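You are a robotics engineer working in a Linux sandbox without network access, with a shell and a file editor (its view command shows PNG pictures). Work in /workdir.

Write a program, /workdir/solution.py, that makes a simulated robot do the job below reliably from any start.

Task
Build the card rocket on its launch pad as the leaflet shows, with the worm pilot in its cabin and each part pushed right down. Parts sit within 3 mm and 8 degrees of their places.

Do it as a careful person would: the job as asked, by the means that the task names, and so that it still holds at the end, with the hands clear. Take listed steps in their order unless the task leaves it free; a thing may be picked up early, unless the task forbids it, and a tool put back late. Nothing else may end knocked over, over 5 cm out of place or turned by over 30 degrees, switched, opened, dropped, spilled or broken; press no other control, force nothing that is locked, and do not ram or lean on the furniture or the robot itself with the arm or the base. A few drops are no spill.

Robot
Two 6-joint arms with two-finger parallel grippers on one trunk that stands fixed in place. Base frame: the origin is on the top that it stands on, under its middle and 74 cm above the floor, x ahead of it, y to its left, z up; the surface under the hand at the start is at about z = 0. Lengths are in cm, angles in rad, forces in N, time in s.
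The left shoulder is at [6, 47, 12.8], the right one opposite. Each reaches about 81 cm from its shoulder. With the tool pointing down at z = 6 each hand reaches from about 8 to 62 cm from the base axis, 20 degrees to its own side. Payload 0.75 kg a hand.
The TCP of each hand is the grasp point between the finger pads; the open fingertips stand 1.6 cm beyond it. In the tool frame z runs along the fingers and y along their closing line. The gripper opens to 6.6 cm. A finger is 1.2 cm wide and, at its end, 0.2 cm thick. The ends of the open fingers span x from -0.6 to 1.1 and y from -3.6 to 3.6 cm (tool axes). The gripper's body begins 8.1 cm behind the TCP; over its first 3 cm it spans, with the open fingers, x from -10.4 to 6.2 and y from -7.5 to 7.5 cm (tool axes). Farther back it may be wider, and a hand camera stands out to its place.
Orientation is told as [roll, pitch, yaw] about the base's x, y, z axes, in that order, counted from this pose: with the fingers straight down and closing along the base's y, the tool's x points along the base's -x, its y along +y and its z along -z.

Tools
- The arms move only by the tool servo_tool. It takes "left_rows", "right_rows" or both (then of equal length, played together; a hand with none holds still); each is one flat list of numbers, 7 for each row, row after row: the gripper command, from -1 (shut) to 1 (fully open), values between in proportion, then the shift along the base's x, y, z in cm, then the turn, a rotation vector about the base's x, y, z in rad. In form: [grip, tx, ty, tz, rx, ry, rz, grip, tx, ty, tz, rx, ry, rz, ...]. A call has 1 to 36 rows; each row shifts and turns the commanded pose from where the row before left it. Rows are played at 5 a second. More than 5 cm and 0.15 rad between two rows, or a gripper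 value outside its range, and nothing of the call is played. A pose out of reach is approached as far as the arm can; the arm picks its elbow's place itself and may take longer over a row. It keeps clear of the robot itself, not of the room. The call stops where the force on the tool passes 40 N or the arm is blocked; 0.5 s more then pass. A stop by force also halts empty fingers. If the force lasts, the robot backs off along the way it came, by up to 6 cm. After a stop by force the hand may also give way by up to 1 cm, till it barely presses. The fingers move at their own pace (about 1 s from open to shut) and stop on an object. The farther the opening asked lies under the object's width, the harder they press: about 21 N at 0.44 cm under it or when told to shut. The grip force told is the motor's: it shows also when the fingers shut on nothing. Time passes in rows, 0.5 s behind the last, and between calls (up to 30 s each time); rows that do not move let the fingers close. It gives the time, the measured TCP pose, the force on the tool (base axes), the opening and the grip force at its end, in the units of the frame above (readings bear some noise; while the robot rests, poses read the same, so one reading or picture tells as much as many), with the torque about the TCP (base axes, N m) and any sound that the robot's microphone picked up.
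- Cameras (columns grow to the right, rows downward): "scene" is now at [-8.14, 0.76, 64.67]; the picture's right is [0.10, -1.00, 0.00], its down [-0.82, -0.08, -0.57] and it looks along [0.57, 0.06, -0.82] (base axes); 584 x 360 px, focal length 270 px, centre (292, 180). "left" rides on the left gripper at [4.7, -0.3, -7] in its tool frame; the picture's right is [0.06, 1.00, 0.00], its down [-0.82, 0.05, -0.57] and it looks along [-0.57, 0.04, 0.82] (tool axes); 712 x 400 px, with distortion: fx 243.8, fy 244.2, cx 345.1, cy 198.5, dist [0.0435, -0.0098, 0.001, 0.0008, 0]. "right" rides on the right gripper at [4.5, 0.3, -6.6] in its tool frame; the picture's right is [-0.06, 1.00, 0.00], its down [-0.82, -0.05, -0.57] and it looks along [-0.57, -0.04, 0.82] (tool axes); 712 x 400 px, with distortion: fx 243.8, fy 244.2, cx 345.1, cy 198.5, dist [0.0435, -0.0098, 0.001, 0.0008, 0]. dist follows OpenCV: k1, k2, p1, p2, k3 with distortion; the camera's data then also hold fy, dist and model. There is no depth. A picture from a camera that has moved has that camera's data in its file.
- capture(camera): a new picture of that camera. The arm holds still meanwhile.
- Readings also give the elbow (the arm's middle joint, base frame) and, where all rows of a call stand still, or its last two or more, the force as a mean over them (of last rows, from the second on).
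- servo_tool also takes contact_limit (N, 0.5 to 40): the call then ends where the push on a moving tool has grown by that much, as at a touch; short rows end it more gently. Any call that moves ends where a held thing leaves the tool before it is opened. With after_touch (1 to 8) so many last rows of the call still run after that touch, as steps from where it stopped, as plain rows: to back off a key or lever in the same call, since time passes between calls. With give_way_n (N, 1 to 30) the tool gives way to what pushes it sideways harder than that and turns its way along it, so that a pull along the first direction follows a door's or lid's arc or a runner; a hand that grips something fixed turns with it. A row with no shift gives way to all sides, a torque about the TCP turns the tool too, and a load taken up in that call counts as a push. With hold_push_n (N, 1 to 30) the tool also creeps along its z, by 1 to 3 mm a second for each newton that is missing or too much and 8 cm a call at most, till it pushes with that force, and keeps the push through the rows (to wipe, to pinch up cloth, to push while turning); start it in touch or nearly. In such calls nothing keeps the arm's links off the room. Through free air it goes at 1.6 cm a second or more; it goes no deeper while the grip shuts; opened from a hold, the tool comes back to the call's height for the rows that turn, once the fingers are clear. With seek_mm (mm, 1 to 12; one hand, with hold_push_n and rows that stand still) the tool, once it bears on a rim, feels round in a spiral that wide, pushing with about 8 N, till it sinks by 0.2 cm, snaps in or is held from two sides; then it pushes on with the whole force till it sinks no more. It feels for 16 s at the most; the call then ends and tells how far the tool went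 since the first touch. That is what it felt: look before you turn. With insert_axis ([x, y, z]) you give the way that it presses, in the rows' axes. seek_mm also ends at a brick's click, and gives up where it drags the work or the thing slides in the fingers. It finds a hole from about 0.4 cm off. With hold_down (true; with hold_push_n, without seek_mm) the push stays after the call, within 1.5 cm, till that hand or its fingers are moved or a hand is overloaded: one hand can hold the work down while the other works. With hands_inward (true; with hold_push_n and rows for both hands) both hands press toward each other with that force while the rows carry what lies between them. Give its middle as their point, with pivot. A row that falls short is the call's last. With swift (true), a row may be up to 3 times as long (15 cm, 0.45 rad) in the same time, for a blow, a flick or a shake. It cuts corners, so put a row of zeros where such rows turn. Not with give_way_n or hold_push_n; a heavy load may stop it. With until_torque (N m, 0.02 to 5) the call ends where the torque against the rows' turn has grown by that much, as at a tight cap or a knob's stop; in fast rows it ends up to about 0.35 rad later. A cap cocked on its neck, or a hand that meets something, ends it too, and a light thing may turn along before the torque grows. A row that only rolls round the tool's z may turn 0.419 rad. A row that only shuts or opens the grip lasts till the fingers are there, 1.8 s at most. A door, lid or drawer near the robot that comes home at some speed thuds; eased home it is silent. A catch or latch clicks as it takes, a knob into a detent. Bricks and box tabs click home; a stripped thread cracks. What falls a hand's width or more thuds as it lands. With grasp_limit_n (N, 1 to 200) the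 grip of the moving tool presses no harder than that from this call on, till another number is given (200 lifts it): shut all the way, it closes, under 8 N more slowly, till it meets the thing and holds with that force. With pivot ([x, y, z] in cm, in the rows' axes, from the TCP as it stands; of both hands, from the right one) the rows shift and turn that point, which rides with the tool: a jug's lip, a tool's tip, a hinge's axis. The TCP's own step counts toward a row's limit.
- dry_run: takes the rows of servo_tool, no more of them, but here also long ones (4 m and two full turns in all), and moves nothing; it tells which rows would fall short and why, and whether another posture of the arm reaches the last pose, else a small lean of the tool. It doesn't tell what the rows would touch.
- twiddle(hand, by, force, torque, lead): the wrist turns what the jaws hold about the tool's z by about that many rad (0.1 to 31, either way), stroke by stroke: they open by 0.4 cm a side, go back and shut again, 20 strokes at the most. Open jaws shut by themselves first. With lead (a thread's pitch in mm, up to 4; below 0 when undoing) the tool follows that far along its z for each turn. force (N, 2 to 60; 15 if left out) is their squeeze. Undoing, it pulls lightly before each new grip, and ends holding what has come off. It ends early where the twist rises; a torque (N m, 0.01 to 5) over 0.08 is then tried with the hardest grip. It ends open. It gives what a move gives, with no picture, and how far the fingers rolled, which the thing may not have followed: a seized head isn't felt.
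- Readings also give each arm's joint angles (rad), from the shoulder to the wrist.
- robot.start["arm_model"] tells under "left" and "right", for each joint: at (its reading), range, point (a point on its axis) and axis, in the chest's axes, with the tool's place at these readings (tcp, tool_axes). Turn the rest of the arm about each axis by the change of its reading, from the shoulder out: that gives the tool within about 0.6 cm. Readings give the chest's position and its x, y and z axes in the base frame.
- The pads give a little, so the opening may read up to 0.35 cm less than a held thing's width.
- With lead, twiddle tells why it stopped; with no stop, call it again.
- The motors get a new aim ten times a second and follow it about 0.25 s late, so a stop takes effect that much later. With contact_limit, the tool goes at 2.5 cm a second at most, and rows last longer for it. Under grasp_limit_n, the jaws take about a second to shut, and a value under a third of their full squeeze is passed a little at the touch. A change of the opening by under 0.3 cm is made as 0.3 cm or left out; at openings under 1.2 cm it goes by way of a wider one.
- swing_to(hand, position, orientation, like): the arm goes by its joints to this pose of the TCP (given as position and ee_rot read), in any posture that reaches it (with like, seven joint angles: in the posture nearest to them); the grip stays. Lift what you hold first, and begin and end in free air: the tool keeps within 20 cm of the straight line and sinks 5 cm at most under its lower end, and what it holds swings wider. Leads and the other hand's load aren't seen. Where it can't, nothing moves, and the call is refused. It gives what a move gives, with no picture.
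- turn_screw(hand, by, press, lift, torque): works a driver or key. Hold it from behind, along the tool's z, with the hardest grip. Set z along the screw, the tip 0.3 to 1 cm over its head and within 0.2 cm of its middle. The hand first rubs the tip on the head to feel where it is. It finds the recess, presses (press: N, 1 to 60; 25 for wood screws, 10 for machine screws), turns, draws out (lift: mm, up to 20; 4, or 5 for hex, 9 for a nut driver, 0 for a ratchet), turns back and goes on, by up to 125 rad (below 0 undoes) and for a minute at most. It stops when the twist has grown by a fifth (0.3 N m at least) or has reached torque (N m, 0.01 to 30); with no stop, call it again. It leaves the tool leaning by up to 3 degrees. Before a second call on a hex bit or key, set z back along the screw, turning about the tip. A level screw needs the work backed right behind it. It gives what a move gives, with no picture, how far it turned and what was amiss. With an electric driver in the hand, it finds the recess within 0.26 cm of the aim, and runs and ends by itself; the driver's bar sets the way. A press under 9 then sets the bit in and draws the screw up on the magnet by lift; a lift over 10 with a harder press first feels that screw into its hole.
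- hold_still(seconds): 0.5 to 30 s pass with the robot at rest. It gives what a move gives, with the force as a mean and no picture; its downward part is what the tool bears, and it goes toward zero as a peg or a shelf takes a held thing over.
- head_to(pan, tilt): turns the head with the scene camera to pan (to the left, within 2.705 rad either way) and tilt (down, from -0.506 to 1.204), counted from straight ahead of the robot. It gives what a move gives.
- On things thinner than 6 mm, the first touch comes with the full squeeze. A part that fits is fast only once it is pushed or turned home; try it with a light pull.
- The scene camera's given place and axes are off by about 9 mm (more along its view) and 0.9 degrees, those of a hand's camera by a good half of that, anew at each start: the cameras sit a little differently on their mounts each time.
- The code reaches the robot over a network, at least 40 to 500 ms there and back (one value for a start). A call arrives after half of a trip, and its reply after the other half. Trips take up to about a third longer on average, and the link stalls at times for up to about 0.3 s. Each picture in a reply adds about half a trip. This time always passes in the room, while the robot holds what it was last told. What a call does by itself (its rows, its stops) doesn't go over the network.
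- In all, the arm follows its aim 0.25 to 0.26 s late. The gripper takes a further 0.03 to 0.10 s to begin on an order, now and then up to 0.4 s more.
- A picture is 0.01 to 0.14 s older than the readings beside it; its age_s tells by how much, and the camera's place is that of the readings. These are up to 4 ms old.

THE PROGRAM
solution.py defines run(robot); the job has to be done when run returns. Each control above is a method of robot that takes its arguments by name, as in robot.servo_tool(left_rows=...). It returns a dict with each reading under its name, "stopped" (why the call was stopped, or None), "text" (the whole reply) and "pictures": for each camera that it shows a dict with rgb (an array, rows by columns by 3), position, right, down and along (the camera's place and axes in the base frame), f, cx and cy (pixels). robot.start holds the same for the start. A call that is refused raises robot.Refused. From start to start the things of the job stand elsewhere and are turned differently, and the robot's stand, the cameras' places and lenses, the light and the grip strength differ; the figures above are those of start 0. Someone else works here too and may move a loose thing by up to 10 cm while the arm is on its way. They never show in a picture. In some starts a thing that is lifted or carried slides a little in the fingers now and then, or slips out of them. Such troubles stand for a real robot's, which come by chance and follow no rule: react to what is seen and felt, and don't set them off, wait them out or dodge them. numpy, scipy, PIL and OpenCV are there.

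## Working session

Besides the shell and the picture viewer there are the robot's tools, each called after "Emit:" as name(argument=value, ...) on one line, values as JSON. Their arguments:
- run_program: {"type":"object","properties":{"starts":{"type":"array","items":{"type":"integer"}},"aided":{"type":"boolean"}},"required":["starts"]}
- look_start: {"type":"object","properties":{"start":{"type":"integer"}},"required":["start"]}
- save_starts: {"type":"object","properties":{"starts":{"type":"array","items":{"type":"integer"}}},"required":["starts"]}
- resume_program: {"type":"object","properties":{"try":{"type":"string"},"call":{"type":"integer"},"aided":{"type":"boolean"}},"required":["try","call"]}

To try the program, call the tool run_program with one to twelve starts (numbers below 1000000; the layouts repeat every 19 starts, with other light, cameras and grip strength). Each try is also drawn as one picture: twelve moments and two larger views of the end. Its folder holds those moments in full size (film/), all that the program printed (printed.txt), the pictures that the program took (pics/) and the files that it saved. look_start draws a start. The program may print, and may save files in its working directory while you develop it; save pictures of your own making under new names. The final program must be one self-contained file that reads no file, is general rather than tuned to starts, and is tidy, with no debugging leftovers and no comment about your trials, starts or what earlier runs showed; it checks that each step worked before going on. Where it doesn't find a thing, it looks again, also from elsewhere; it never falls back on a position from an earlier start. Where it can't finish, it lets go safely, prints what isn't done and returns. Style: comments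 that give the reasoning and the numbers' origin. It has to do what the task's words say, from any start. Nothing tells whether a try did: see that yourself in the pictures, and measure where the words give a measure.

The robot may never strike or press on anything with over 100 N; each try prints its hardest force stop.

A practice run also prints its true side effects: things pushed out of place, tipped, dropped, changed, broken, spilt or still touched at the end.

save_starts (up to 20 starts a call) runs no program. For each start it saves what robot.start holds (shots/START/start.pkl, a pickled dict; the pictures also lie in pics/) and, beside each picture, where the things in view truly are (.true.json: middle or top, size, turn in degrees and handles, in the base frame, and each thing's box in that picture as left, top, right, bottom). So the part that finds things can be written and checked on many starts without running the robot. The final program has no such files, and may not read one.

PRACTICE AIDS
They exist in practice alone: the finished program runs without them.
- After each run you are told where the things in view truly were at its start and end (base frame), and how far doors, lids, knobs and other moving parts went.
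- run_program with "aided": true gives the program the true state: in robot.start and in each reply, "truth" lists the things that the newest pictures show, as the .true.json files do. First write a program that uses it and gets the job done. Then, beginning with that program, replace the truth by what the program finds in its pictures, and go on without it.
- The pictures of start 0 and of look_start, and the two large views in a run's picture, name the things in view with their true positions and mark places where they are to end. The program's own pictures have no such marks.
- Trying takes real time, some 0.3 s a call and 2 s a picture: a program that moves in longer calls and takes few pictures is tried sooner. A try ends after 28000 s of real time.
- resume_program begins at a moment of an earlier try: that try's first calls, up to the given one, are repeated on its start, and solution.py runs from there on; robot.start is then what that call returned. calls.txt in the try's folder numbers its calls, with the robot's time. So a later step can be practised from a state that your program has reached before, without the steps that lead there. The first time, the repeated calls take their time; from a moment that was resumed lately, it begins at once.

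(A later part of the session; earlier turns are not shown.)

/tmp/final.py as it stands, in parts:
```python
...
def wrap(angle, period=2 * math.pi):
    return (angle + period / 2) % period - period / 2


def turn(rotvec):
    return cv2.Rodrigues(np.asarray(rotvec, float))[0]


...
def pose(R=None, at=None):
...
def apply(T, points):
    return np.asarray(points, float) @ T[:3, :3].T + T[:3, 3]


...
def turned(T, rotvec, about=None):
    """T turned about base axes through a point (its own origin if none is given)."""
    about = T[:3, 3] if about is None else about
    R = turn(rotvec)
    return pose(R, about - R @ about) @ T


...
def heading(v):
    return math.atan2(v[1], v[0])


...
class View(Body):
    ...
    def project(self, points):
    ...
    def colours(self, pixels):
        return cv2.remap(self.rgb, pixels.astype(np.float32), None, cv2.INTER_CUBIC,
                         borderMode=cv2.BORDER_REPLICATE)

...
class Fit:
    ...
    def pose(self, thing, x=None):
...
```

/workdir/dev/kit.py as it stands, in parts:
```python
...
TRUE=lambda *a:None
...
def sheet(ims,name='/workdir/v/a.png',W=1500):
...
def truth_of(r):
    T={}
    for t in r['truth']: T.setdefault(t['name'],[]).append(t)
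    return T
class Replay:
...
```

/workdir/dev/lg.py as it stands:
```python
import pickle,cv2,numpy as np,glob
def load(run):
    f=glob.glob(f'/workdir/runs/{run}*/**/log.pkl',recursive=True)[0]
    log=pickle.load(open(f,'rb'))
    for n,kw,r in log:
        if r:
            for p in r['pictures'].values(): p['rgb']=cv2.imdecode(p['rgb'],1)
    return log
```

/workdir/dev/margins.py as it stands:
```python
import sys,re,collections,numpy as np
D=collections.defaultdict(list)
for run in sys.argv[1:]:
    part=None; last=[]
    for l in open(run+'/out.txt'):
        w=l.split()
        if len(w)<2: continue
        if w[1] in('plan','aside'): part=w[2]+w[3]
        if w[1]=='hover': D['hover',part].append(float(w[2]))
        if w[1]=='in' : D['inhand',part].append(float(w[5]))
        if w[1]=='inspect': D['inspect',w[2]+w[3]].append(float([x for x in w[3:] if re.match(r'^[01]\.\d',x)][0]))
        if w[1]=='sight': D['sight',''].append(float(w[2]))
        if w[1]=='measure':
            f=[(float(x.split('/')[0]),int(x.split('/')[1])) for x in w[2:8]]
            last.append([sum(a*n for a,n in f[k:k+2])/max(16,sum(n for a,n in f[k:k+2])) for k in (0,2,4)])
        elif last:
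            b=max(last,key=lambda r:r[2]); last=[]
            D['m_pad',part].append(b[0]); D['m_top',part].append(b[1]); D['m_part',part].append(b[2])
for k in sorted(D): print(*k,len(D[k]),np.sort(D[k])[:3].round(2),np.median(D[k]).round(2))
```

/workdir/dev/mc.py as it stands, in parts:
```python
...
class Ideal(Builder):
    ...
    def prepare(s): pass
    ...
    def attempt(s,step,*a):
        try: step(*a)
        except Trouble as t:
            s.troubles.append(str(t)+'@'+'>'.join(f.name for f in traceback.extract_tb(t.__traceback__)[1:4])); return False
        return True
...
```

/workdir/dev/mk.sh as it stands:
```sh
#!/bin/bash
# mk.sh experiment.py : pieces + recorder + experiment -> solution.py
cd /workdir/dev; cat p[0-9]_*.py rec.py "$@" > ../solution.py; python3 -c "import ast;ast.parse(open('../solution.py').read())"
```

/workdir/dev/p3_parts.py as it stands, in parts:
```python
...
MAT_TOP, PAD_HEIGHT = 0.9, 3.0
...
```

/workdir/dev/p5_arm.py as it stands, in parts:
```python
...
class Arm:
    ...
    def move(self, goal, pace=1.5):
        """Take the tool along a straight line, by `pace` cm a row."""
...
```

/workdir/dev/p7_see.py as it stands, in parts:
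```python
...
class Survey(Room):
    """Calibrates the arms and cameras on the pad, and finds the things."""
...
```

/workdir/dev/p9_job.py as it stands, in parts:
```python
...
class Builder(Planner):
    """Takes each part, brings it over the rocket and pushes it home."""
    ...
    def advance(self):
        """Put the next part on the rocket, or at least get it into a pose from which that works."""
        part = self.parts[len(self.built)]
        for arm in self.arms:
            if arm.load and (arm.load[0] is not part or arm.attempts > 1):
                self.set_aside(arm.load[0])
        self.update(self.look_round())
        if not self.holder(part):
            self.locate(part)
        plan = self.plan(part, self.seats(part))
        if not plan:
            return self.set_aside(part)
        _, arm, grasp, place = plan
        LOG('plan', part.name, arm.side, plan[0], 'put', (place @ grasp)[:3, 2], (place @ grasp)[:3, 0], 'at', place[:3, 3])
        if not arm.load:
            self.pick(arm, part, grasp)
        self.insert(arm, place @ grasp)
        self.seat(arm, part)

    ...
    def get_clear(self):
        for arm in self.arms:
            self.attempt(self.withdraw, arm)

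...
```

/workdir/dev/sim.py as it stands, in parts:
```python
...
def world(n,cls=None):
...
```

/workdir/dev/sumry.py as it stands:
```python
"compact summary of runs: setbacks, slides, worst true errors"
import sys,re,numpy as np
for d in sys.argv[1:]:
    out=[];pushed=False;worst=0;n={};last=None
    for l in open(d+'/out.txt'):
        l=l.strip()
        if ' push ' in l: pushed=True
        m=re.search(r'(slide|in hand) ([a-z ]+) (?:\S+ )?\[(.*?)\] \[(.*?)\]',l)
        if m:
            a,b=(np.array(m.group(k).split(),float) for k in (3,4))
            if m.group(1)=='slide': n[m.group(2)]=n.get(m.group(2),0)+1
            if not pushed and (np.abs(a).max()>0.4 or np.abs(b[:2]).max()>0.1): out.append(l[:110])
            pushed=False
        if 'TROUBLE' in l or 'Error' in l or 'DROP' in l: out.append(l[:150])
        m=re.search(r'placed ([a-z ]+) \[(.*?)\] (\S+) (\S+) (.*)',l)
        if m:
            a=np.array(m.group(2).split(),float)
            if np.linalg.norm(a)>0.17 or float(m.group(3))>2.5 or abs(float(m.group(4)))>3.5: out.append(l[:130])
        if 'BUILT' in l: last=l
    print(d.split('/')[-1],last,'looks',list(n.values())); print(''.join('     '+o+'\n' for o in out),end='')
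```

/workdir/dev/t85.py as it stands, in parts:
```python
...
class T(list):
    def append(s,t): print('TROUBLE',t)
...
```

```bash
cd /workdir/dev; python3 - <<'E'
s=open('p9_job.py').read()
old='''        for arm in self.arms:
            if arm.load:
                self.attempt(self.set_aside, arm.load[0])
        for arm in self.arms:
            self.attempt(self.park, arm)
'''
new='''        for arm in self.arms * 3:
            if arm.load and not self.attempt(self.set_aside, arm.load[0]):
                self.get_clear()
        for arm in self.arms:
            self.attempt(self.park, arm)
'''
assert s.count(old)==1
open('p9_job.py','w').write(s.replace(old,new))
E
cat e7.py; ./mk.sh e7.py; pgrep -af python | head; free -m; df -h /workdir | tail -1
```

```text
def TRUE(S,part):
    T={}
    for n,kw,r in S.robot.log[-8:]:
        if r.get('truth'): T=r['truth']
    pad=[t for t in T if t['name']=='launch pad']; ts=[t for t in T if t['name'] in part.name]
    if not pad or not ts: return None
    return [((np.array(t['centre'])-pad[0]['centre']-part.seat[:3,3]-part.middle+[0,0,1.5]).round(2).tolist(),t['yaw']-pad[0]['yaw'],t['tilt']) for t in ts]
def run(robot):
    robot=Rec(robot)
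    try:
        S=Builder(robot); S.build(); S.finish(); LOG('BUILT',len(S.built))
    except Exception:
        import traceback; LOG(traceback.format_exc())
    finally: robot.save()
def _tinit(self,*a):
    import traceback
    Exception.__init__(self,*a); LOG('  raised in',' > '.join(f.name for f in traceback.extract_stack()[-6:-1]))
Trouble.__init__=_tinit
               total        used        free      shared  buff/cache   available
Mem:            3984         358        3505          13         373        3626
Swap:              0           0           0
/dev/vda        252G   12G   70G  15% /
```

Emit:
run_program(starts=[7600,7601,7602,7603,7606,7610,7613,7615,7616,7617], aided=true)

```text
start 7600: the program ran to its end; ended at 690 s after 430 calls; force stops 0; side effects: none; picture: runs/032_start7600/film.png
truly, at the start (base frame, cm): launch pad middle [33.6, -0.2, 2.4], turned -89.0 degrees; fin card middle [20.0, 7.6, 3.6], turned -89.0 degrees; fin card middle [20.3, -8.4, 3.6], turned -89.0 degrees; slit tube middle [29.0, 25.3, 4.0], turned 72.0 degrees; cabin deck middle [43.2, -14.9, 2.7], turned -12.0 degrees; worm pilot middle [23.5, -16.3, 3.4], turned -116.0 degrees; cabin tube middle [37.4, 16.4, 4.1], turned 19.0 degrees; nose cone middle [32.4, -21.4, 4.2], turned -157.0 degrees; rocket project board middle [41.1, -0.1, 1.2], turned -89.0 degrees; rocket leaflet middle [57.0, 0.2, 14.2], turned -89.0 degrees
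truly, at the end (base frame, cm): launch pad middle [33.6, -0.4, 2.4], turned -89.0 degrees; fin card middle [33.6, -0.4, 5.4], turned -89.0 degrees; slit tube middle [33.6, -0.4, 8.4], turned 91.0 degrees; cabin deck middle [33.6, -0.4, 12.3], turned 18.0 degrees; worm pilot middle [33.6, -0.4, 15.5], turned -88.0 degrees; cabin tube middle [33.6, -0.4, 16.2], turned 1.0 degrees; nose cone middle [33.6, -0.5, 21.5], turned -127.0 degrees; blue tape gun middle [31.4, 67.7, 2.9], turned 5.0 degrees; rocket project board middle [41.1, -0.1, 1.2], turned -89.0 degrees
The rocket is built.

start 7601: the program ran to its end; ended at 664 s after 454 calls; force stops 0; side effects: none; picture: runs/032_start7601/film.png
truly, at the start (base frame, cm): launch pad middle [31.9, -4.8, 2.4], turned 143.0 degrees; fin card middle [15.9, 0.9, 3.6], turned -80.0 degrees; fin card middle [18.7, -14.9, 3.6], turned -80.0 degrees; slit tube middle [22.5, 15.1, 4.5], turned 71.0 degrees; cabin deck middle [41.9, -19.4, 2.7], turned -80.0 degrees; worm pilot middle [24.8, -25.0, 3.4], turned 7.0 degrees; cabin tube middle [32.0, 16.7, 4.1], turned 160.0 degrees; nose cone middle [15.7, -23.0, 4.2], turned -3.0 degrees; rocket leaflet middle [53.6, -0.5, 14.2], turned -80.0 degrees; rocket project board middle [38.0, -3.3, 1.2], turned -80.0 degrees
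truly, at the end (base frame, cm): launch pad middle [31.9, -4.8, 2.4], turned 143.0 degrees; fin card middle [31.9, -4.8, 5.4], turned -37.0 degrees; fin card middle [31.9, -4.8, 5.4], turned -127.0 degrees; slit tube middle [31.8, -4.8, 8.4], turned 53.0 degrees; cabin deck middle [31.9, -4.8, 12.3], turned -67.0 degrees; worm pilot middle [31.8, -4.8, 15.5], turned -38.0 degrees; cabin tube middle [31.9, -4.8, 16.2], turned 142.0 degrees; nose cone middle [31.9, -4.8, 21.5], turned -20.0 degrees; blue tape gun middle [26.4, 62.7, 2.9], turned 5.0 degrees; rocket project board middle [38.0, -3.3, 1.2], turned -80.0 degrees; rocket leaflet middle [53.6, -0.5, 14.2], turned -80.0 degrees
The rocket is built.

start 7602: the program ran to its end; ended at 718 s after 436 calls; force stops 0; side effects: none; picture: runs/032_start7602/film.png
truly, at the start (base frame, cm): launch pad middle [38.7, -2.5, 2.4], turned -90.0 degrees; fin card middle [25.2, 5.5, 3.6], turned -90.0 degrees; fin card middle [25.2, -10.5, 3.6], turned -90.0 degrees; slit tube middle [32.5, 25.0, 3.6], turned 55.0 degrees; cabin deck middle [25.6, -26.6, 2.3], turned -163.0 degrees; worm pilot middle [32.4, -21.0, 3.4], turned 100.0 degrees; cabin tube middle [41.9, 14.9, 4.1], turned -101.0 degrees; nose cone middle [38.6, -23.8, 4.2], turned 101.0 degrees; rocket project board middle [46.2, -2.5, 1.2], turned -90.0 degrees; rocket leaflet middle [62.1, -2.5, 14.2], turned -90.0 degrees
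truly, at the end (base frame, cm): launch pad middle [38.8, -2.2, 2.4], turned -90.0 degrees; fin card middle [38.8, -2.2, 5.4], turned -90.0 degrees; fin card middle [38.8, -2.2, 5.4], turned -180.0 degrees; slit tube middle [38.8, -2.2, 8.4], turned 0.0 degrees; cabin deck middle [38.8, -2.2, 12.3], turned -41.0 degrees; worm pilot middle [38.8, -2.1, 15.5], turned -91.0 degrees; cabin tube middle [38.7, -2.2, 16.2], turned -91.0 degrees; nose cone middle [38.7, -2.2, 21.5], turned 132.0 degrees; blue tape gun middle [31.4, 67.7, 2.9], turned 5.0 degrees; rocket project board middle [46.2, -2.5, 1.2], turned -90.0 degrees
The rocket is built.

start 7603: the program ran to its end; ended at 522 s after 412 calls; force stops 0; side effects: none; picture: runs/032_start7603/film.png
truly, at the start (base frame, cm): launch pad middle [29.8, -9.0, 2.4], turned -93.0 degrees; fin card middle [16.7, -0.4, 3.6], turned -93.0 degrees; fin card middle [16.0, -16.4, 3.6], turned -93.0 degrees; slit tube middle [33.9, 20.6, 2.4], turned 176.0 degrees; cabin deck middle [32.8, -29.4, 2.7], turned -179.0 degrees; worm pilot middle [18.9, -28.2, 3.4], turned -41.0 degrees; cabin tube middle [34.9, 5.9, 4.1], turned -115.0 degrees; nose cone middle [25.4, -31.3, 4.2], turned 33.0 degrees; rocket project board middle [37.3, -9.3, 1.2], turned -93.0 degrees; rocket leaflet middle [53.2, -10.0, 14.2], turned -93.0 degrees
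truly, at the end (base frame, cm): launch pad middle [29.8, -9.0, 2.4], turned -93.0 degrees; fin card middle [29.9, -9.0, 5.4], turned -93.0 degrees; fin card middle [29.9, -9.0, 5.4], turned 178.0 degrees; slit tube middle [29.9, -9.0, 8.4], turned -2.0 degrees; cabin deck middle [29.9, -9.0, 12.3], turned -150.0 degrees; worm pilot middle [30.0, -9.0, 15.5], turned -94.0 degrees; cabin tube middle [29.9, -9.0, 16.2], turned -93.0 degrees; nose cone middle [29.9, -9.1, 21.5], turned 64.0 degrees; rocket project board middle [37.3, -9.3, 1.2], turned -93.0 degrees; rocket leaflet middle [53.2, -10.0, 14.2], turned -93.0 degrees; blue tape gun middle [26.3, 62.7, 2.9], turned 5.0 degrees
The rocket is built.

start 7606: the program ran to its end; ended at 616 s after 425 calls; force stops 0; side effects: none; picture: runs/032_start7606/film.png
truly, at the start (base frame, cm): launch pad middle [28.7, -2.5, 2.4], turned -90.0 degrees; fin card middle [15.2, 5.5, 3.6], turned -90.0 degrees; fin card middle [15.2, -10.5, 3.6], turned -90.0 degrees; slit tube middle [22.4, 23.1, 4.0], turned 140.0 degrees; cabin deck middle [36.5, -25.3, 2.7], turned 59.0 degrees; worm pilot middle [22.6, -21.3, 3.4], turned -95.0 degrees; cabin tube middle [37.3, 25.5, 3.2], turned 142.0 degrees; nose cone middle [29.0, -17.2, 4.2], turned -84.0 degrees; rocket leaflet middle [52.1, -2.5, 14.2], turned -90.0 degrees; rocket project board middle [36.2, -2.5, 1.2], turned -90.0 degrees
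truly, at the end (base frame, cm): launch pad middle [28.8, -2.5, 2.4], turned -88.0 degrees; fin card middle [28.8, -2.5, 5.4], turned -88.0 degrees; fin card middle [28.7, -2.5, 5.4], turned -178.0 degrees; slit tube middle [28.7, -2.5, 8.4], turned -178.0 degrees; cabin deck middle [28.8, -2.6, 12.3], turned 121.0 degrees; worm pilot middle [28.8, -2.6, 15.5], turned -87.0 degrees; cabin tube middle [28.8, -2.6, 16.2], turned 91.0 degrees; nose cone middle [28.8, -2.6, 21.5], turned -52.0 degrees; rocket project board middle [36.2, -2.5, 1.2], turned -90.0 degrees; rocket leaflet middle [52.1, -2.5, 14.2], turned -90.0 degrees; blue tape gun middle [21.3, 67.7, 2.9], turned 5.0 degrees
The rocket is built.

start 7610: the program ran to its end; ended at 572 s after 402 calls; force stops 0; side effects: none; picture: runs/032_start7610/film.png
truly, at the start (base frame, cm): launch pad middle [28.7, -2.5, 2.4], turned -90.0 degrees; fin card middle [15.2, 5.5, 3.6], turned -90.0 degrees; fin card middle [15.2, -10.5, 3.6], turned -90.0 degrees; slit tube middle [27.9, 18.5, 4.5], turned 114.0 degrees; cabin deck middle [37.3, -21.9, 2.7], turned 165.0 degrees; worm pilot middle [19.6, -26.7, 2.5], turned 102.0 degrees; cabin tube middle [19.4, 16.7, 4.1], turned -58.0 degrees; nose cone middle [2.7, -16.4, 2.0], turned 72.0 degrees; rocket project board middle [36.2, -2.5, 1.2], turned -90.0 degrees; rocket leaflet middle [52.1, -2.5, 14.2], turned -90.0 degrees
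truly, at the end (base frame, cm): launch pad middle [28.7, -2.5, 2.4], turned -90.0 degrees; fin card middle [28.7, -2.4, 5.4], turned -90.0 degrees; fin card middle [28.7, -2.5, 5.4], turned -180.0 degrees; slit tube middle [28.7, -2.5, 8.4], turned 90.0 degrees; cabin deck middle [28.7, -2.4, 12.3], turned -162.0 degrees; worm pilot middle [28.6, -2.4, 15.5], turned -91.0 degrees; cabin tube middle [28.7, -2.4, 16.2], turned -90.0 degrees; nose cone middle [28.6, -2.4, 21.5], turned 1.0 degrees; rocket project board middle [36.2, -2.5, 1.2], turned -90.0 degrees; rocket leaflet middle [52.1, -2.5, 14.2], turned -90.0 degrees; blue tape gun middle [21.3, 67.7, 2.9], turned 5.0 degrees
The rocket is built.

start 7613: the program ran to its end; ended at 737 s after 468 calls; force stops 0; side effects: none; picture: runs/032_start7613/film.png
truly, at the start (base frame, cm): launch pad middle [31.0, -7.3, 2.4], turned -93.0 degrees; fin card middle [17.9, 1.4, 3.6], turned -93.0 degrees; fin card middle [17.1, -14.6, 3.6], turned -93.0 degrees; slit tube middle [22.5, 12.2, 4.5], turned 99.0 degrees; cabin deck middle [39.6, -26.3, 2.7], turned -3.0 degrees; worm pilot middle [25.3, -32.6, 1.1], turned 164.0 degrees; cabin tube middle [39.3, 17.7, 3.6], turned -18.0 degrees; nose cone middle [29.6, -24.2, 4.2], turned -93.0 degrees; rocket project board middle [38.5, -7.7, 1.2], turned -93.0 degrees; rocket leaflet middle [54.3, -8.5, 14.2], turned -93.0 degrees
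truly, at the end (base frame, cm): launch pad middle [31.0, -7.3, 2.4], turned -93.0 degrees; fin card middle [31.0, -7.3, 5.4], turned -93.0 degrees; fin card middle [31.0, -7.3, 5.4], turned 177.0 degrees; slit tube middle [31.0, -7.3, 8.4], turned 87.0 degrees; cabin deck middle [31.0, -7.4, 12.3], turned 25.0 degrees; worm pilot middle [31.1, -7.4, 15.5], turned -95.0 degrees; cabin tube middle [31.0, -7.4, 16.2], turned -94.0 degrees; nose cone middle [31.0, -7.4, 21.5], turned -93.0 degrees; rocket project board middle [38.5, -7.7, 1.2], turned -93.0 degrees; blue tape gun middle [26.4, 62.7, 2.9], turned 5.0 degrees; rocket leaflet middle [54.3, -8.5, 14.2], turned -93.0 degrees
The rocket is built.

start 7615: the program ran to its end; ended at 533 s after 408 calls; force stops 0; side effects: none; picture: runs/032_start7615/film.png
truly, at the start (base frame, cm): launch pad middle [33.0, -8.6, 2.4], turned -93.0 degrees; fin card middle [19.9, 0.0, 3.6], turned -93.0 degrees; fin card middle [19.2, -16.0, 3.6], turned -93.0 degrees; slit tube middle [19.0, 18.5, 3.6], turned -49.0 degrees; cabin deck middle [13.8, -20.2, 2.7], turned -165.0 degrees; worm pilot middle [29.3, -29.1, 3.4], turned -116.0 degrees; cabin tube middle [40.8, 19.8, 3.2], turned 136.0 degrees; nose cone middle [21.3, -30.4, 4.2], turned 74.0 degrees; rocket project board middle [40.5, -9.0, 1.2], turned -93.0 degrees; rocket leaflet middle [56.3, -9.7, 14.2], turned -93.0 degrees
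truly, at the end (base frame, cm): launch pad middle [33.0, -8.6, 2.4], turned -93.0 degrees; fin card middle [33.0, -8.7, 5.4], turned -93.0 degrees; fin card middle [33.0, -8.6, 5.4], turned 177.0 degrees; slit tube middle [33.0, -8.7, 8.4], turned -3.0 degrees; cabin deck middle [33.0, -8.7, 12.3], turned -136.0 degrees; worm pilot middle [33.0, -8.6, 15.5], turned -93.0 degrees; cabin tube middle [33.0, -8.7, 16.2], turned 86.0 degrees; nose cone middle [33.0, -8.7, 21.5], turned 73.0 degrees; rocket project board middle [40.5, -9.0, 1.2], turned -93.0 degrees; blue tape gun middle [26.3, 62.7, 2.9], turned 5.0 degrees; rocket leaflet middle [56.3, -9.7, 14.2], turned -93.0 degrees
The rocket is built.

start 7616: the program ran to its end; ended at 726 s after 468 calls; force stops 0; side effects: none; picture: runs/032_start7616/film.png
truly, at the start (base frame, cm): launch pad middle [27.7, -6.2, 2.4], turned 138.0 degrees; fin card middle [13.8, 2.5, 3.6], turned -88.0 degrees; fin card middle [14.4, -13.5, 3.6], turned -88.0 degrees; slit tube middle [30.9, 12.1, 4.5], turned 167.0 degrees; cabin deck middle [36.0, -26.3, 2.7], turned -125.0 degrees; worm pilot middle [18.4, -24.5, 3.4], turned 172.0 degrees; cabin tube middle [27.4, 24.1, 3.2], turned -50.0 degrees; nose cone middle [27.4, -24.6, 4.2], turned 4.0 degrees; rocket leaflet middle [50.9, -4.2, 14.2], turned -88.0 degrees; rocket project board middle [35.1, -4.8, 1.2], turned -88.0 degrees
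truly, at the end (base frame, cm): launch pad middle [27.8, -6.3, 2.4], turned 138.0 degrees; fin card middle [27.8, -6.3, 5.4], turned -42.0 degrees; fin card middle [27.8, -6.3, 5.4], turned -132.0 degrees; slit tube middle [27.8, -6.3, 8.4], turned 138.0 degrees; cabin deck middle [27.8, -6.3, 12.3], turned -81.0 degrees; worm pilot middle [27.8, -6.3, 15.5], turned -44.0 degrees; cabin tube middle [27.8, -6.3, 16.2], turned -44.0 degrees; nose cone middle [27.9, -6.3, 21.5], turned 17.0 degrees; rocket project board middle [35.1, -4.8, 1.2], turned -88.0 degrees; rocket leaflet middle [50.9, -4.2, 14.2], turned -88.0 degrees; blue tape gun middle [21.4, 67.7, 2.9], turned 5.0 degrees
The rocket is built.

start 7617: the program ran to its end; ended at 712 s after 403 calls; force stops 0; side effects: none; picture: runs/032_start7617/film.png
truly, at the start (base frame, cm): launch pad middle [34.9, 3.4, 2.4], turned 117.0 degrees; fin card middle [20.5, 9.0, 3.6], turned -92.0 degrees; fin card middle [19.9, -7.0, 3.6], turned -92.0 degrees; slit tube middle [32.3, 26.2, 4.0], turned -55.0 degrees; cabin deck middle [18.9, -19.1, 2.7], turned 128.0 degrees; worm pilot middle [30.8, -13.1, 3.4], turned 159.0 degrees; cabin tube middle [40.5, 18.8, 4.1], turned 29.0 degrees; nose cone middle [28.3, -24.3, 3.7], turned -84.0 degrees; rocket project board middle [41.2, 0.3, 1.2], turned -92.0 degrees; rocket leaflet middle [57.1, -0.3, 14.2], turned -92.0 degrees
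truly, at the end (base frame, cm): launch pad middle [34.9, 3.4, 2.4], turned 117.0 degrees; fin card middle [34.9, 3.4, 5.4], turned -63.0 degrees; fin card middle [34.9, 3.4, 5.4], turned -153.0 degrees; slit tube middle [34.9, 3.4, 8.4], turned -154.0 degrees; cabin deck middle [34.9, 3.5, 12.3], turned 125.0 degrees; worm pilot middle [34.9, 3.5, 15.5], turned -64.0 degrees; cabin tube middle [34.9, 3.5, 16.2], turned 27.0 degrees; nose cone middle [35.0, 3.5, 21.5], turned 34.0 degrees; blue tape gun middle [26.3, 67.7, 2.9], turned 5.0 degrees; rocket project board middle [41.2, 0.3, 1.2], turned -92.0 degrees
The rocket is built.
```

```bash
cd /workdir; python3 dev/sumry.py runs/032_* | tail -40; python3 dev/margins.py runs/032_* | tail; ls runs/032_start7601 runs/032_start7601/pics | head -40; grep -ln "grain\|ripple" dev/t*.py; cat dev/rp.py | head -50; cat dev/kit.py; cat dev/rec.py
```

```text
032_start7600 [431] BUILT 7 looks [3, 3, 3, 3, 3, 3, 3]
032_start7601 [455] BUILT 7 looks [3, 2, 3, 3, 4, 3, 7]
     [432] placed nose cone [ 0.009 -0.044 -0.08 ] 3.036 -0.0 [([-0.1, 0.0, 0.0], -165.0, 0)]
032_start7602 [437] BUILT 7 looks [3, 3, 2, 3, 3, 3, 3]
032_start7603 [413] BUILT 7 looks [3, 3, 3, 3, 3, 3, 3]
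     [106] slide orange fin card [-0.035 -0.003  0.802] [ 0.001 -0.162 -0.   ]
032_start7606 [426] BUILT 7 looks [3, 3, 2, 3, 3, 3, 3]
032_start7610 [403] BUILT 7 looks [3, 3, 3, 3, 3, 3, 2]
032_start7613 [469] BUILT 7 looks [3, 3, 3, 3, 3, 3, 3]
     [285] in hand worm pilot 0.59 [-0.027 -0.016 -0.21 ] [-0.123  0.005 -0.094] 1.99
032_start7615 [409] BUILT 7 looks [3, 3, 3, 3, 2, 3, 3]
032_start7616 [469] BUILT 7 looks [3, 3, 3, 3, 3, 3, 3]
032_start7617 [404] BUILT 7 looks [3, 2, 3, 3, 3, 3, 3]
m_part slittube 38 [0.6  0.61 0.65] 0.73
m_part wormpilot 40 [0.58 0.62 0.63] 0.74
m_top cabindeck 40 [0.77 0.78 0.79] 0.85
m_top cabintube 40 [0. 0. 0.] 0.02
m_top nosecone 46 [0.64 0.65 0.68] 0.81
m_top orangefin 38 [0.64 0.65 0.68] 0.85
m_top redfin 40 [0.8  0.8  0.85] 0.94
m_top slittube 38 [0.61 0.61 0.65] 0.79
m_top wormpilot 40 [0.65 0.68 0.69] 0.78
sight  140 [0.79 0.82 0.86] 0.97
runs/032_start7601:
calls.txt
film
film.png
log.pkl
out.txt
pics
printed.txt
solution.py

runs/032_start7601/pics:
000_left.json
000_left.png
000_right.json
000_right.png
000_scene.json
000_scene.png
004_scene.json
004_scene.png
007_left.json
007_left.png
009_left.json
009_left.png
012_left.json
012_left.png
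014_left.json
014_left.png
017_left.json
017_left.png
019_left.json
019_left.png
022_left.json
022_left.png
026_right.json
026_right.png
028_right.json
028_right.png
031_right.json
031_right.png
033_right.json
"rp.py RUN [calls...] : replay a log through the present pieces; draw the fits made at these calls"
from kit import *
import kit,traceback
exec(open('/workdir/dev/e7.py').read(),kit.__dict__)
import os; os.chdir('/tmp')
log=load(sys.argv[1]); kit.Rec.save=lambda s:None
calls=[int(c) for c in sys.argv[2:]]; R=Replay(log); ims=[]
K=float(os.environ.get('K',2.5))
def DEBUG(fit):
    if R.i+1 in calls:
        for v in dict.fromkeys(p[0] for p in fit.pairs):
            O=[o for o,p in zip(fit.outlines,fit.pairs) if p[0] is v]
            pts=O[-1].at
            box=None if not len(pts) else np.r_[np.maximum(pts.min(0)-45,0),np.minimum(pts.max(0)+45,v.size)].astype(int)
            ims.append(draw(v,O,k=K,box=box,text=str(R.i+1)))
        if R.i+1==max(calls): sheet(ims); raise SystemExit
kit.DEBUG=DEBUG
kit.run(R)
import sys,glob,json,pickle,time; sys.path.insert(0,'/workdir/dev')
from lg import load
for f in sorted(glob.glob('/workdir/dev/p[0-9]_*.py'))+['/workdir/dev/rec.py']: exec(compile(open(f).read(),f,'exec'))
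TRUE=lambda *a:None
np.set_printoptions(precision=3,suppress=True,linewidth=200)
def draw(view,outlines,k=3,box=None,pad=25,gamma=0.8,text=None):
    pts=np.concatenate([o.at for o in outlines]+[np.zeros((0,2))])
    if box is None and len(pts):
        lo=np.maximum(pts.min(0)-pad,0).astype(int); hi=np.minimum(pts.max(0)+pad,view.size).astype(int)
    elif box is None: lo,hi=np.zeros(2,int),view.size; k=0.5
    else: lo,hi=np.array(box[:2]),np.array(box[2:])
    im=(255*(view.rgb[lo[1]:hi[1],lo[0]:hi[0],::-1]/255)**gamma).astype(np.uint8)
    im=cv2.resize(im,None,fx=k,fy=k,interpolation=cv2.INTER_CUBIC)
    for o in outlines:
        w=getattr(o,'weight',np.ones(len(o.at))); off=getattr(o,'offset',np.zeros(len(o.at)))
        for p,ww,oo,c in zip(o.at,w,off,o.crease):
            q=((p-lo+0.5)*k-0.5)
            col=((255,255,0) if c else (0,255,0)) if ww>0.2*(0.5 if c else 1) and abs(oo)<1 else (255,0,255)
            cv2.circle(im,tuple(np.rint(q*16).astype(int)),14,col,-1,cv2.LINE_AA,4)
    im=(im[::-1,::-1] if view.size[0]>600 else im).copy()
    if text: cv2.putText(im,text,(2,11),0,.4,(0,0,0),3); cv2.putText(im,text,(2,11),0,.4,(0,255,255),1)
    return im
def sheet(ims,name='/workdir/v/a.png',W=1500):
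    rows=[];cur=[];w=0
    for im in ims:
        if cur and w+im.shape[1]>W: rows.append(cur);cur=[];w=0
        cur.append(im);w+=im.shape[1]
    rows.append(cur)
    W=max(sum(i.shape[1] for i in r) for r in rows)
    out=[]
    for r in rows:
        h=max(i.shape[0] for i in r); a=np.zeros((h,W,3),np.uint8); x=0
        for i in r: a[:i.shape[0],x:x+i.shape[1]]=i; x+=i.shape[1]
        out.append(a)
    cv2.imwrite(name,np.vstack(out))
def truth_of(r):
    T={}
    for t in r['truth']: T.setdefault(t['name'],[]).append(t)
    return T
class Replay:
    "plays a log back to the program: same calls in the same order"
    class Refused(Exception): pass
    def __init__(s,log): s.log=[e for e in log if e[0]!='note']; s.start=log[0][2]; s.i=0
    def __getattr__(s,n):
        def g(**kw):
            s.i+=1
            if s.i>=len(s.log) or s.log[s.i][0]!=n: raise EOFError('log ends or differs at %d'%s.i)
            return s.log[s.i][2]
        return g
_OUT=[]
def LOG(*a):
    import sys,time
    np.set_printoptions(precision=3,suppress=True,linewidth=220)
    a=[round(float(v),3) if isinstance(v,(float,np.floating)) else v for v in a]
    if _OUT: print('[%d]'%len(_OUT[1].log),*a,file=_OUT[0],flush=True)
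    else: print(*a)
class Rec:
    "development only: keeps every call and reply"
    def __init__(s,robot):
        s._r=robot; s.start=robot.start; s.Refused=robot.Refused; s.log=[('start',{},s._slim(robot.start))]; s.truth={}
        s._note_truth(robot.start); _OUT[:]=[open('out.txt','w'),s]
    def _note_truth(s,r):
        for t in r.get('truth',[]): s.truth[t['name']+(str(int(t['centre'][1]<s.mid(r))) if t['name']=='fin card' else '')]=t
    def mid(s,r): return 0
    def _slim(s,r):
        r=dict(r); r['pictures']={k:{kk:(cv2.imencode('.png',np.ascontiguousarray(vv))[1] if kk=='rgb' else vv) for kk,vv in v.items()} for k,v in r.get('pictures',{}).items()}
        return r
    def __getattr__(s,n):
        f=getattr(s._r,n)
        def g(**kw):
            r=f(**kw); s.log.append((n,kw,s._slim(r))); s._note_truth(r); return r
        return g
    def save(s):
        import pickle
        pickle.dump(s.log,open('log.pkl','wb'))
def DEBUG(fit): pass
```

```bash
cd /workdir; ls -t v | head -60; ls v | grep -i "leaf\|grain\|pad"
```

```text
a.png
c17.png
c10.png
c3.png
c0.png
cal.pkl
m1.png
m0.png
```

```bash
cd /workdir/dev; cat > t90.py <<'E'
"rectified pad tops in the TRUE pad frame"
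from kit import *
import kit,os
os.chdir('/tmp'); kit.LOG=lambda *a:None
ims=[]
for name in sys.argv[1:]:
    log=load(name); R=Replay(log); S=Builder(R); got=[]
    old=Survey.ripple
    def rip(view,seen): got.append((view,seen)); return old(view,seen)
    S.ripple=rip
    def orient(r): S.before=S.pad.pose
    S.orient_pad=orient
    S.prepare()
    yaw=math.radians(truth_of(log[0][2])['launch pad'][0]['yaw'])
    k=round(wrap(yaw-heading(S.before[:,0]))/(math.pi/2)); Q=pose(turn(k*math.pi/2*Z))
    s=np.arange(-7.5,7.5,0.05); grid=np.stack(np.meshgrid(s,s[::-1],PAD_HEIGHT),-1)[:,:,0]
    tops=[]
    for view,seen in got:
        px=view.project(apply(seen@Q,grid)); c=view.colours(px).mean(2); tops.append(np.log(c+5))
    T=np.array([t-cv2.GaussianBlur(t,(0,0),25) for t in tops]); m=np.median(T,0)
    pickle.dump((yaw,T.astype(np.float32)),open('/tmp/top_%s.pkl'%name,'wb'))
    im=cv2.cvtColor(np.clip(128+m*900,0,255).astype(np.uint8),cv2.COLOR_GRAY2BGR)
    cv2.putText(im,'%s %d'%(name,math.degrees(yaw)),(2,11),0,.4,(0,0,255),1); ims.append(im)
sheet(ims)
E
timeout 560 python3 t90.py 032_start7600 032_start7601 032_start7616 032_start7617 032_start7603
```

```text
(no output)
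```

View /workdir/v/a.png

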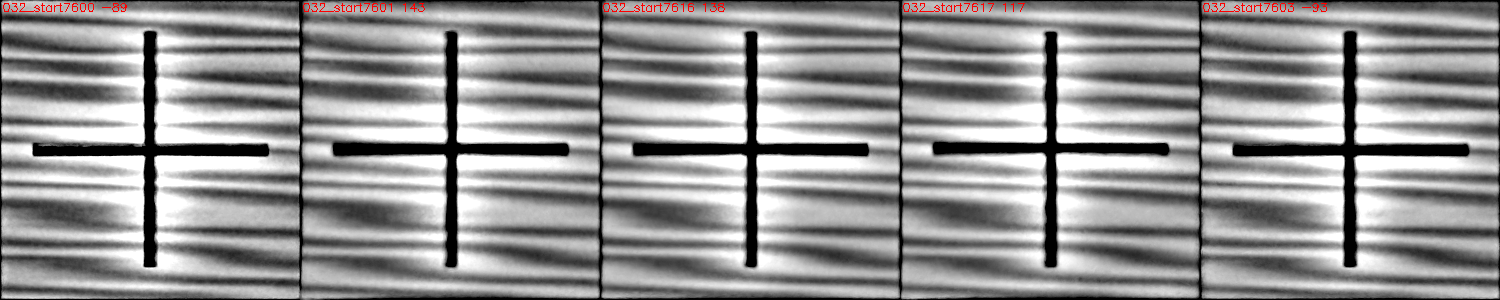

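View /workdir/runs/032_start7601/film.png

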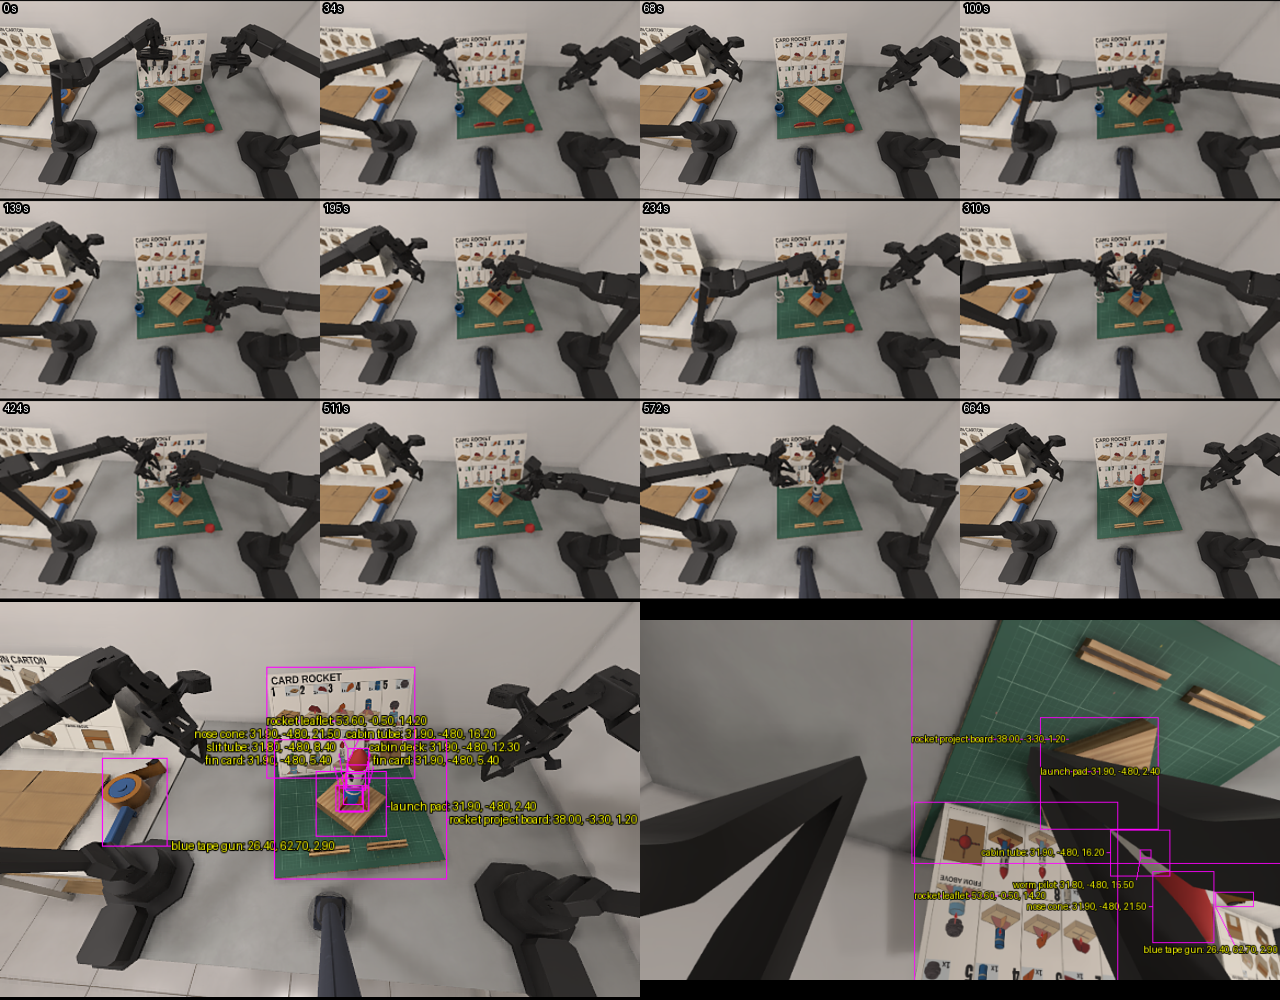

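```bash
cd /workdir/dev; cat > t91.py <<'E'
import pickle,glob,numpy as np
np.set_printoptions(precision=3,suppress=True,linewidth=200)
s=np.arange(-7.5,7.5,0.05)
for f in sorted(glob.glob('/tmp/top_*.pkl')):
    yaw,T=pickle.load(open(f,'rb')); print(f)
    for lo,hi in ((2.2,3.8),(2.4,3.6),(2.0,4.0),(2.5,3.5),(1,6.5)):
        out=[]
        for k in range(4):
            U=np.rot90(T,k,(1,2))       # direction that is now 'up'
            rows=np.flatnonzero((s[::-1]>lo)&(s[::-1]<hi)); cols=np.flatnonzero((abs(s)>1)&(abs(s)<6.5))
            d=np.abs(U[:,rows-3][:,:,cols]-U[:,rows+3][:,:,cols]); out.append(np.median(d,axis=(1,2)))
        out=np.array(out); print(lo,hi,out.sum(1),'ratio',out[0].sum()/out[2].sum(),'per view min',(out[0]/out[2]).min())
E
python3 t91.py; grep -n "ripple" p7_see.py
```

```text
/tmp/top_032_start7600.pkl
2.2 3.8 [1.043 0.189 0.486 0.184] ratio 2.143319 per view min 1.914019
2.4 3.6 [0.975 0.189 0.386 0.181] ratio 2.5281577 per view min 2.2517729
2.0 4.0 [1.063 0.19  0.586 0.186] ratio 1.8142 per view min 1.6263051
2.5 3.5 [0.976 0.188 0.335 0.181] ratio 2.9085 per view min 2.5337722
1 6.5 [1.023 0.197 0.881 0.195] ratio 1.160743 per view min 1.0648892
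/tmp/top_032_start7601.pkl
2.2 3.8 [0.944 0.155 0.497 0.158] ratio 1.8985927 per view min 1.5138367
2.4 3.6 [0.892 0.153 0.389 0.156] ratio 2.293641 per view min 1.7736344
2.0 4.0 [0.976 0.157 0.586 0.16 ] ratio 1.6645746 per view min 1.3342273
2.5 3.5 [0.898 0.152 0.322 0.155] ratio 2.7877479 per view min 2.072242
1 6.5 [0.893 0.162 0.823 0.167] ratio 1.0845966 per view min 0.87037826
/tmp/top_032_start7603.pkl
2.2 3.8 [0.983 0.161 0.481 0.156] ratio 2.0441625 per view min 1.7083828
2.4 3.6 [0.929 0.158 0.38  0.155] ratio 2.4442139 per view min 2.1073515
2.0 4.0 [1.007 0.163 0.572 0.157] ratio 1.7621272 per view min 1.4604787
2.5 3.5 [0.934 0.156 0.322 0.154] ratio 2.9006271 per view min 2.5568552
1 6.5 [0.945 0.165 0.838 0.166] ratio 1.1285659 per view min 0.8927893
/tmp/top_032_start7616.pkl
2.2 3.8 [0.951 0.133 0.479 0.131] ratio 1.9862353 per view min 1.8015963
2.4 3.6 [0.905 0.131 0.369 0.128] ratio 2.4484248 per view min 2.131774
2.0 4.0 [0.986 0.134 0.568 0.133] ratio 1.7350246 per view min 1.5975072
2.5 3.5 [0.911 0.13  0.3   0.128] ratio 3.0320506 per view min 2.4397233
1 6.5 [0.908 0.137 0.82  0.144] ratio 1.1070944 per view min 0.99791396
/tmp/top_032_start7617.pkl
2.2 3.8 [0.975 0.153 0.494 0.148] ratio 1.9750154 per view min 1.8084902
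2.4 3.6 [0.92  0.151 0.387 0.146] ratio 2.374187 per view min 2.1599948
2.0 4.0 [1.003 0.155 0.574 0.15 ] ratio 1.7463741 per view min 1.5981524
2.5 3.5 [0.924 0.15  0.323 0.144] ratio 2.8659432 per view min 2.4194288
1 6.5 [0.931 0.159 0.816 0.161] ratio 1.1406788 per view min 0.93491787
203:    def ripple(view, seen):
240:        Returns how much the pad's top ripples along its x and y in these views.
242:        sightings, ripple = [], np.zeros(2)
257:                    ripple += self.ripple(view, seen)
266:        return ripple
279:    def orient_pad(self, ripple):
281:        LOG('grain', ripple)
282:        T = turned(self.pad.pose, math.pi / 2 * (ripple[0] > ripple[1]) * Z)
295:        ripple = self.calibrate_arms(mounts)
299:        self.orient_pad(ripple)
```

```bash
cd /workdir/dev; cp p7_see.py old/p7_see_032.py; python3 fin.py old/final_032.py; sed -n 200,210p p7_see.py; sed -n 236,244p p7_see.py; sed -n 277,286p p7_see.py; cat sim.py; cat t51.py
```

```text
1919 lines
        return inverse(view.pose) @ T if share > SEEN else None

    @staticmethod
    def ripple(view, seen):
        """How much the pad's top changes in brightness along its x and y: least with the grain."""
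        side = np.r_[np.arange(-6.5, -1, 0.25), np.arange(1, 6.5, 0.25)]     # beside the slots
        grid = np.stack(np.meshgrid(side, side, PAD_HEIGHT), -1)[:, :, 0]
        here, *beside = (view.colours(view.project(apply(seen, grid + step))).mean(2)
                         for step in (0 * X, 0.3 * X, 0.3 * Y))
        return np.median(np.abs(np.array(beside) - here), axis=(1, 2))


    def calibrate_arms(self, mounts):
        """The joints read off by fixed angles. Views of the pad from all round tell them.

        Returns how much the pad's top ripples along its x and y in these views.
        """
        sightings, ripple = [], np.zeros(2)
        for arm in self.arms:
            for k, (distance, yaw, lean, roll) in enumerate([
        self.head_error, self.board = inverse(given) @ fit.pose(view), fit.pose(mat)

    def orient_pad(self, ripple):
        """As in the leaflet, the red card follows the grain (x) and the pilot faces us (y)."""
        LOG('grain', ripple)
        T = turned(self.pad.pose, math.pi / 2 * (ripple[0] > ripple[1]) * Z)
        self.pad.pose = turned(T, math.pi * (T[0, 1] > 0) * Z)

    def prepare(self):
        """Find the board and the things on it, and calibrate both arms and all three cameras."""
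"offline: a perfect arm and the poses found in the start pictures"
from kit import *
import kit,os
class Kin:
    class Refused(Exception): pass
    def __init__(s,st): s.start=st; s.n=0
def world(n,cls=None):
    st=pickle.load(open(f'/workdir/shots/{n}/start.pkl','rb')); S=(cls or Builder)(Kin(st))
    f=f'/tmp/world{n}.pkl'
    if not os.path.exists(f):
        T=json.load(open(glob.glob(f'/workdir/shots/{n}/pics/*scene*.true.json')[0])); T=T if isinstance(T,list) else T.get('things',T)
        v=View(st['pictures']['scene']); L=kit.LOG; kit.LOG=lambda *a:None; S.find_board(v); S.update(v); kit.LOG=L
        b=[t for t in T if 'board' in t['name']][0]; board=pose(turn(math.radians(b['yaw']+90)*Z),np.r_[b['centre'][:2],0])
        t=[t for t in T if t['name']=='launch pad'][0]; pad=pose(turn(math.radians(t['yaw'])*Z),np.r_[t['centre'][:2],.9]); pad=turned(pad,math.pi*(pad[0,1]>0)*Z)
        P=[]
        for k,p in enumerate(S.parts):
            if k<2: P.append(board@RACKS[k]@pose(turn(math.pi/2*Z),[0,0,1.2])); continue
            ts=[t for t in T if t['name'] in p.name]
            if not ts: P.append(p.pose); continue
            R=np.eye(3) if p.pose is None or ts[0]['tilt']<3 else p.pose[:3,:3]
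            P.append(pose(R,ts[0]['centre']-R@p.middle))
        pickle.dump((board,pad,P),open(f,'wb'))
    S.board,S.pad.pose,P=pickle.load(open(f,'rb'))
    for p,T in zip(S.parts,P): p.pose=T
    for a in S.arms:
        def follow(path,a=a): a.read=path[-1].copy(); S.robot.n+=len(path)
        def opening(w,a=a,**k): a.opening=w
        a.follow=follow; a.set_opening=opening
    for a in S.arms: S.park(a)
    return S
def saved(name):
    d=pickle.load(open(f'/tmp/aside_{name}.pkl','rb')); run=name.rsplit('_',1)[0]; S=world(int(run.split('start')[1])%19)
    S.board,S.pad.pose=d['board'],d['pad']
    for p,T in zip(S.parts,d['parts']): p.pose=T
    S.built=S.parts[:d['built']]; return S
from sim import *
kit.LOG=lambda *a:None
def carry(S,p,plan,watch):
    _,arm,grasp,place=plan; w=S.other(arm)
    S.park(w); arm.opening=opening_for(p); S.go(arm,arm.posture(p.pose@grasp@pose(at=-BACK_OFF*Z))); arm.move(p.pose@grasp); arm.load=p,inverse(grasp); arm.opening=p.width
    arm.move(shifted(arm.tool,3*Z)); S.check_load=lambda a:None
    if watch: S.bring(arm,place@grasp)
    else: S.go(arm,arm.posture(shifted(place,3*Z)@grasp))
    d=apply(place,2*Z)-(w.tool@w.mount)[:3,3]
    t='%s c%.1f T%.0f L%.0f'%(arm.side[0],plan[0],math.degrees(math.acos(-(p.pose@grasp)[2,2])),math.degrees(math.acos(-(place@grasp)[2,2])))
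    if watch: t+=' f%.2f'%abs(unit(d)@(place@grasp)[:3,1])
    else: t+=' ASIDE tilt%.0f ->'%math.degrees(tilt_of(place))
    arm.move(place@grasp); arm.load=None; p.pose=place if watch or tilt_of(place)>.5 else S.stood(p,turn(swing(place[:3,2],Z))@place[:3,:3],apply(place,p.middle)+Z,apply(place,p.middle)); arm.opening=opening_for(p); arm.move(arm.tool@pose(at=-BACK_OFF*Z))
    return t
for n in map(int,sys.argv[1:]):
    S=world(n); row=[]; t0=time.time()
    for p in S.parts:
        t=''
        if p.pose is None: t='hid'
        else:
          try:
            plan=S.plan(p,S.seats(p))
            if not plan:
                plan=S.detour(p)
                if plan: t=carry(S,p,plan,False)+' '; plan=S.plan(p,S.seats(p))
            t+=carry(S,p,plan,True) if plan else 'NOPLAN'
          except Trouble as e: t+=str(e).upper()
        for a in S.arms: a.load=None
        row.append(t); p.pose=S.pad.pose@p.seat; S.built.append(p)
        for a in S.arms:
            try: S.park(a)
            except Trouble as t: row.append('PARK'); a.read=a.parked
    print(n,'%.0fs'%(time.time()-t0),' | '.join(row),flush=True)
```

```bash
cd /workdir/dev; cat > t92.py <<'E'
"worm step on the turned pads, facing us (0) or away (1)"
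from mc import *
for n in map(int,sys.argv[1:]):
  for away in (0,1):
    row=[]
    for yaw in np.arange(8)*math.pi/4:
        S=world(n,Ideal); S.picks=0; S.asides=[]; S.troubles=[]
        for a in S.arms:
            a.settle=lambda goal,*k,a=a: a.move(goal); a.push_down=lambda goal,*k,a=a,**kw: a.move(goal); a.play=lambda *k,**kw:None; a.opening=6.6
        S.pad.pose=turned(S.pad.pose,math.pi*away*Z); S.built=S.parts[:4]
        for p in S.built: p.pose=S.pad.pose@p.seat
        w=S.parts[4]; w.pose=w.pose@pose(turn(yaw*Z)); L=[]
        kit.LOG=lambda *a:L.append(a) if a[0] in('plan','aside') else None
        for _ in range(4):
            if len(S.built)==4: S.attempt(S.advance)
        kit.LOG=lambda *a:None
        last=[a for a in L if a[0]=='plan'][-1:] 
        row.append(('OK' if len(S.built)==5 else 'FAIL')+'%d'%len(S.asides)+''.join(' %s%.2f L%.0f'%(a[2][0],a[3],math.degrees(math.acos(-a[5][2]))) for a in last)+str(S.troubles or ''))
    print(n,'away' if away else 'us  ',round(math.degrees(heading(S.pad.pose[:,1]))),' | '.join(row),flush=True)
E
(timeout 550 python3 t92.py 1 5 > /tmp/a.txt 2>&1 & timeout 550 python3 t92.py 16 17 > /tmp/b.txt 2>&1; wait); cat /tmp/a.txt /tmp/b.txt
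```

```text
1 us   -127 OK0 r0.16 L6 | OK0 r0.29 L0 | OK0 r0.18 L6 | OK0 r0.06 L6 | OK0 r0.02 L11 | OK0 r0.02 L6 | OK0 r0.01 L11 | OK0 r0.06 L6
1 away 53 OK0 r0.34 L6 | OK0 r0.43 L6 | OK0 r0.37 L6 | OK0 r0.32 L6 | OK0 r0.30 L0 | OK0 r0.28 L0 | OK0 r0.28 L0 | OK0 r0.31 L0
5 us   -110 OK0 r0.27 L11 | OK0 r0.41 L11 | OK0 r0.34 L11 | OK0 r0.17 L11 | OK0 r0.07 L17 | OK0 r0.03 L17 | OK0 r0.03 L17 | OK0 r0.12 L11
5 away 70 OK0 r0.44 L11 | OK0 r0.46 L17 | OK0 r0.43 L11 | OK0 r0.39 L11 | OK0 r0.39 L11 | OK0 r0.45 L11 | OK0 r0.39 L11 | OK0 r0.39 L11
16 us   -132 OK0 r0.13 L6 | OK0 r0.25 L0 | OK0 r0.22 L6 | OK0 r0.08 L6 | OK0 r0.03 L6 | OK0 r0.02 L6 | OK0 r0.01 L11 | OK0 r0.08 L6
16 away 48 OK0 r0.30 L6 | OK0 r0.39 L6 | OK0 r0.45 L11 | OK0 r0.33 L6 | OK0 r0.31 L6 | OK0 r0.26 L0 | OK0 r0.27 L6 | OK0 r0.28 L0
17 us   -153 OK0 r0.54 L23 | OK1 l0.19 L17 | OK0 r0.50 L23 | OK0 r0.29 L23 | OK0 r0.14 L23 | OK0 r0.11 L23 | OK0 r0.17 L23 | OK0 r0.33 L23
17 away 27 OK0 r0.52 L23 | OK0 r0.55 L23 | OK0 r0.52 L17 | OK0 r0.50 L17 | OK0 r0.53 L17 | OK0 r0.90 L23 | OK0 r0.59 L17 | OK0 r0.50 L17
```

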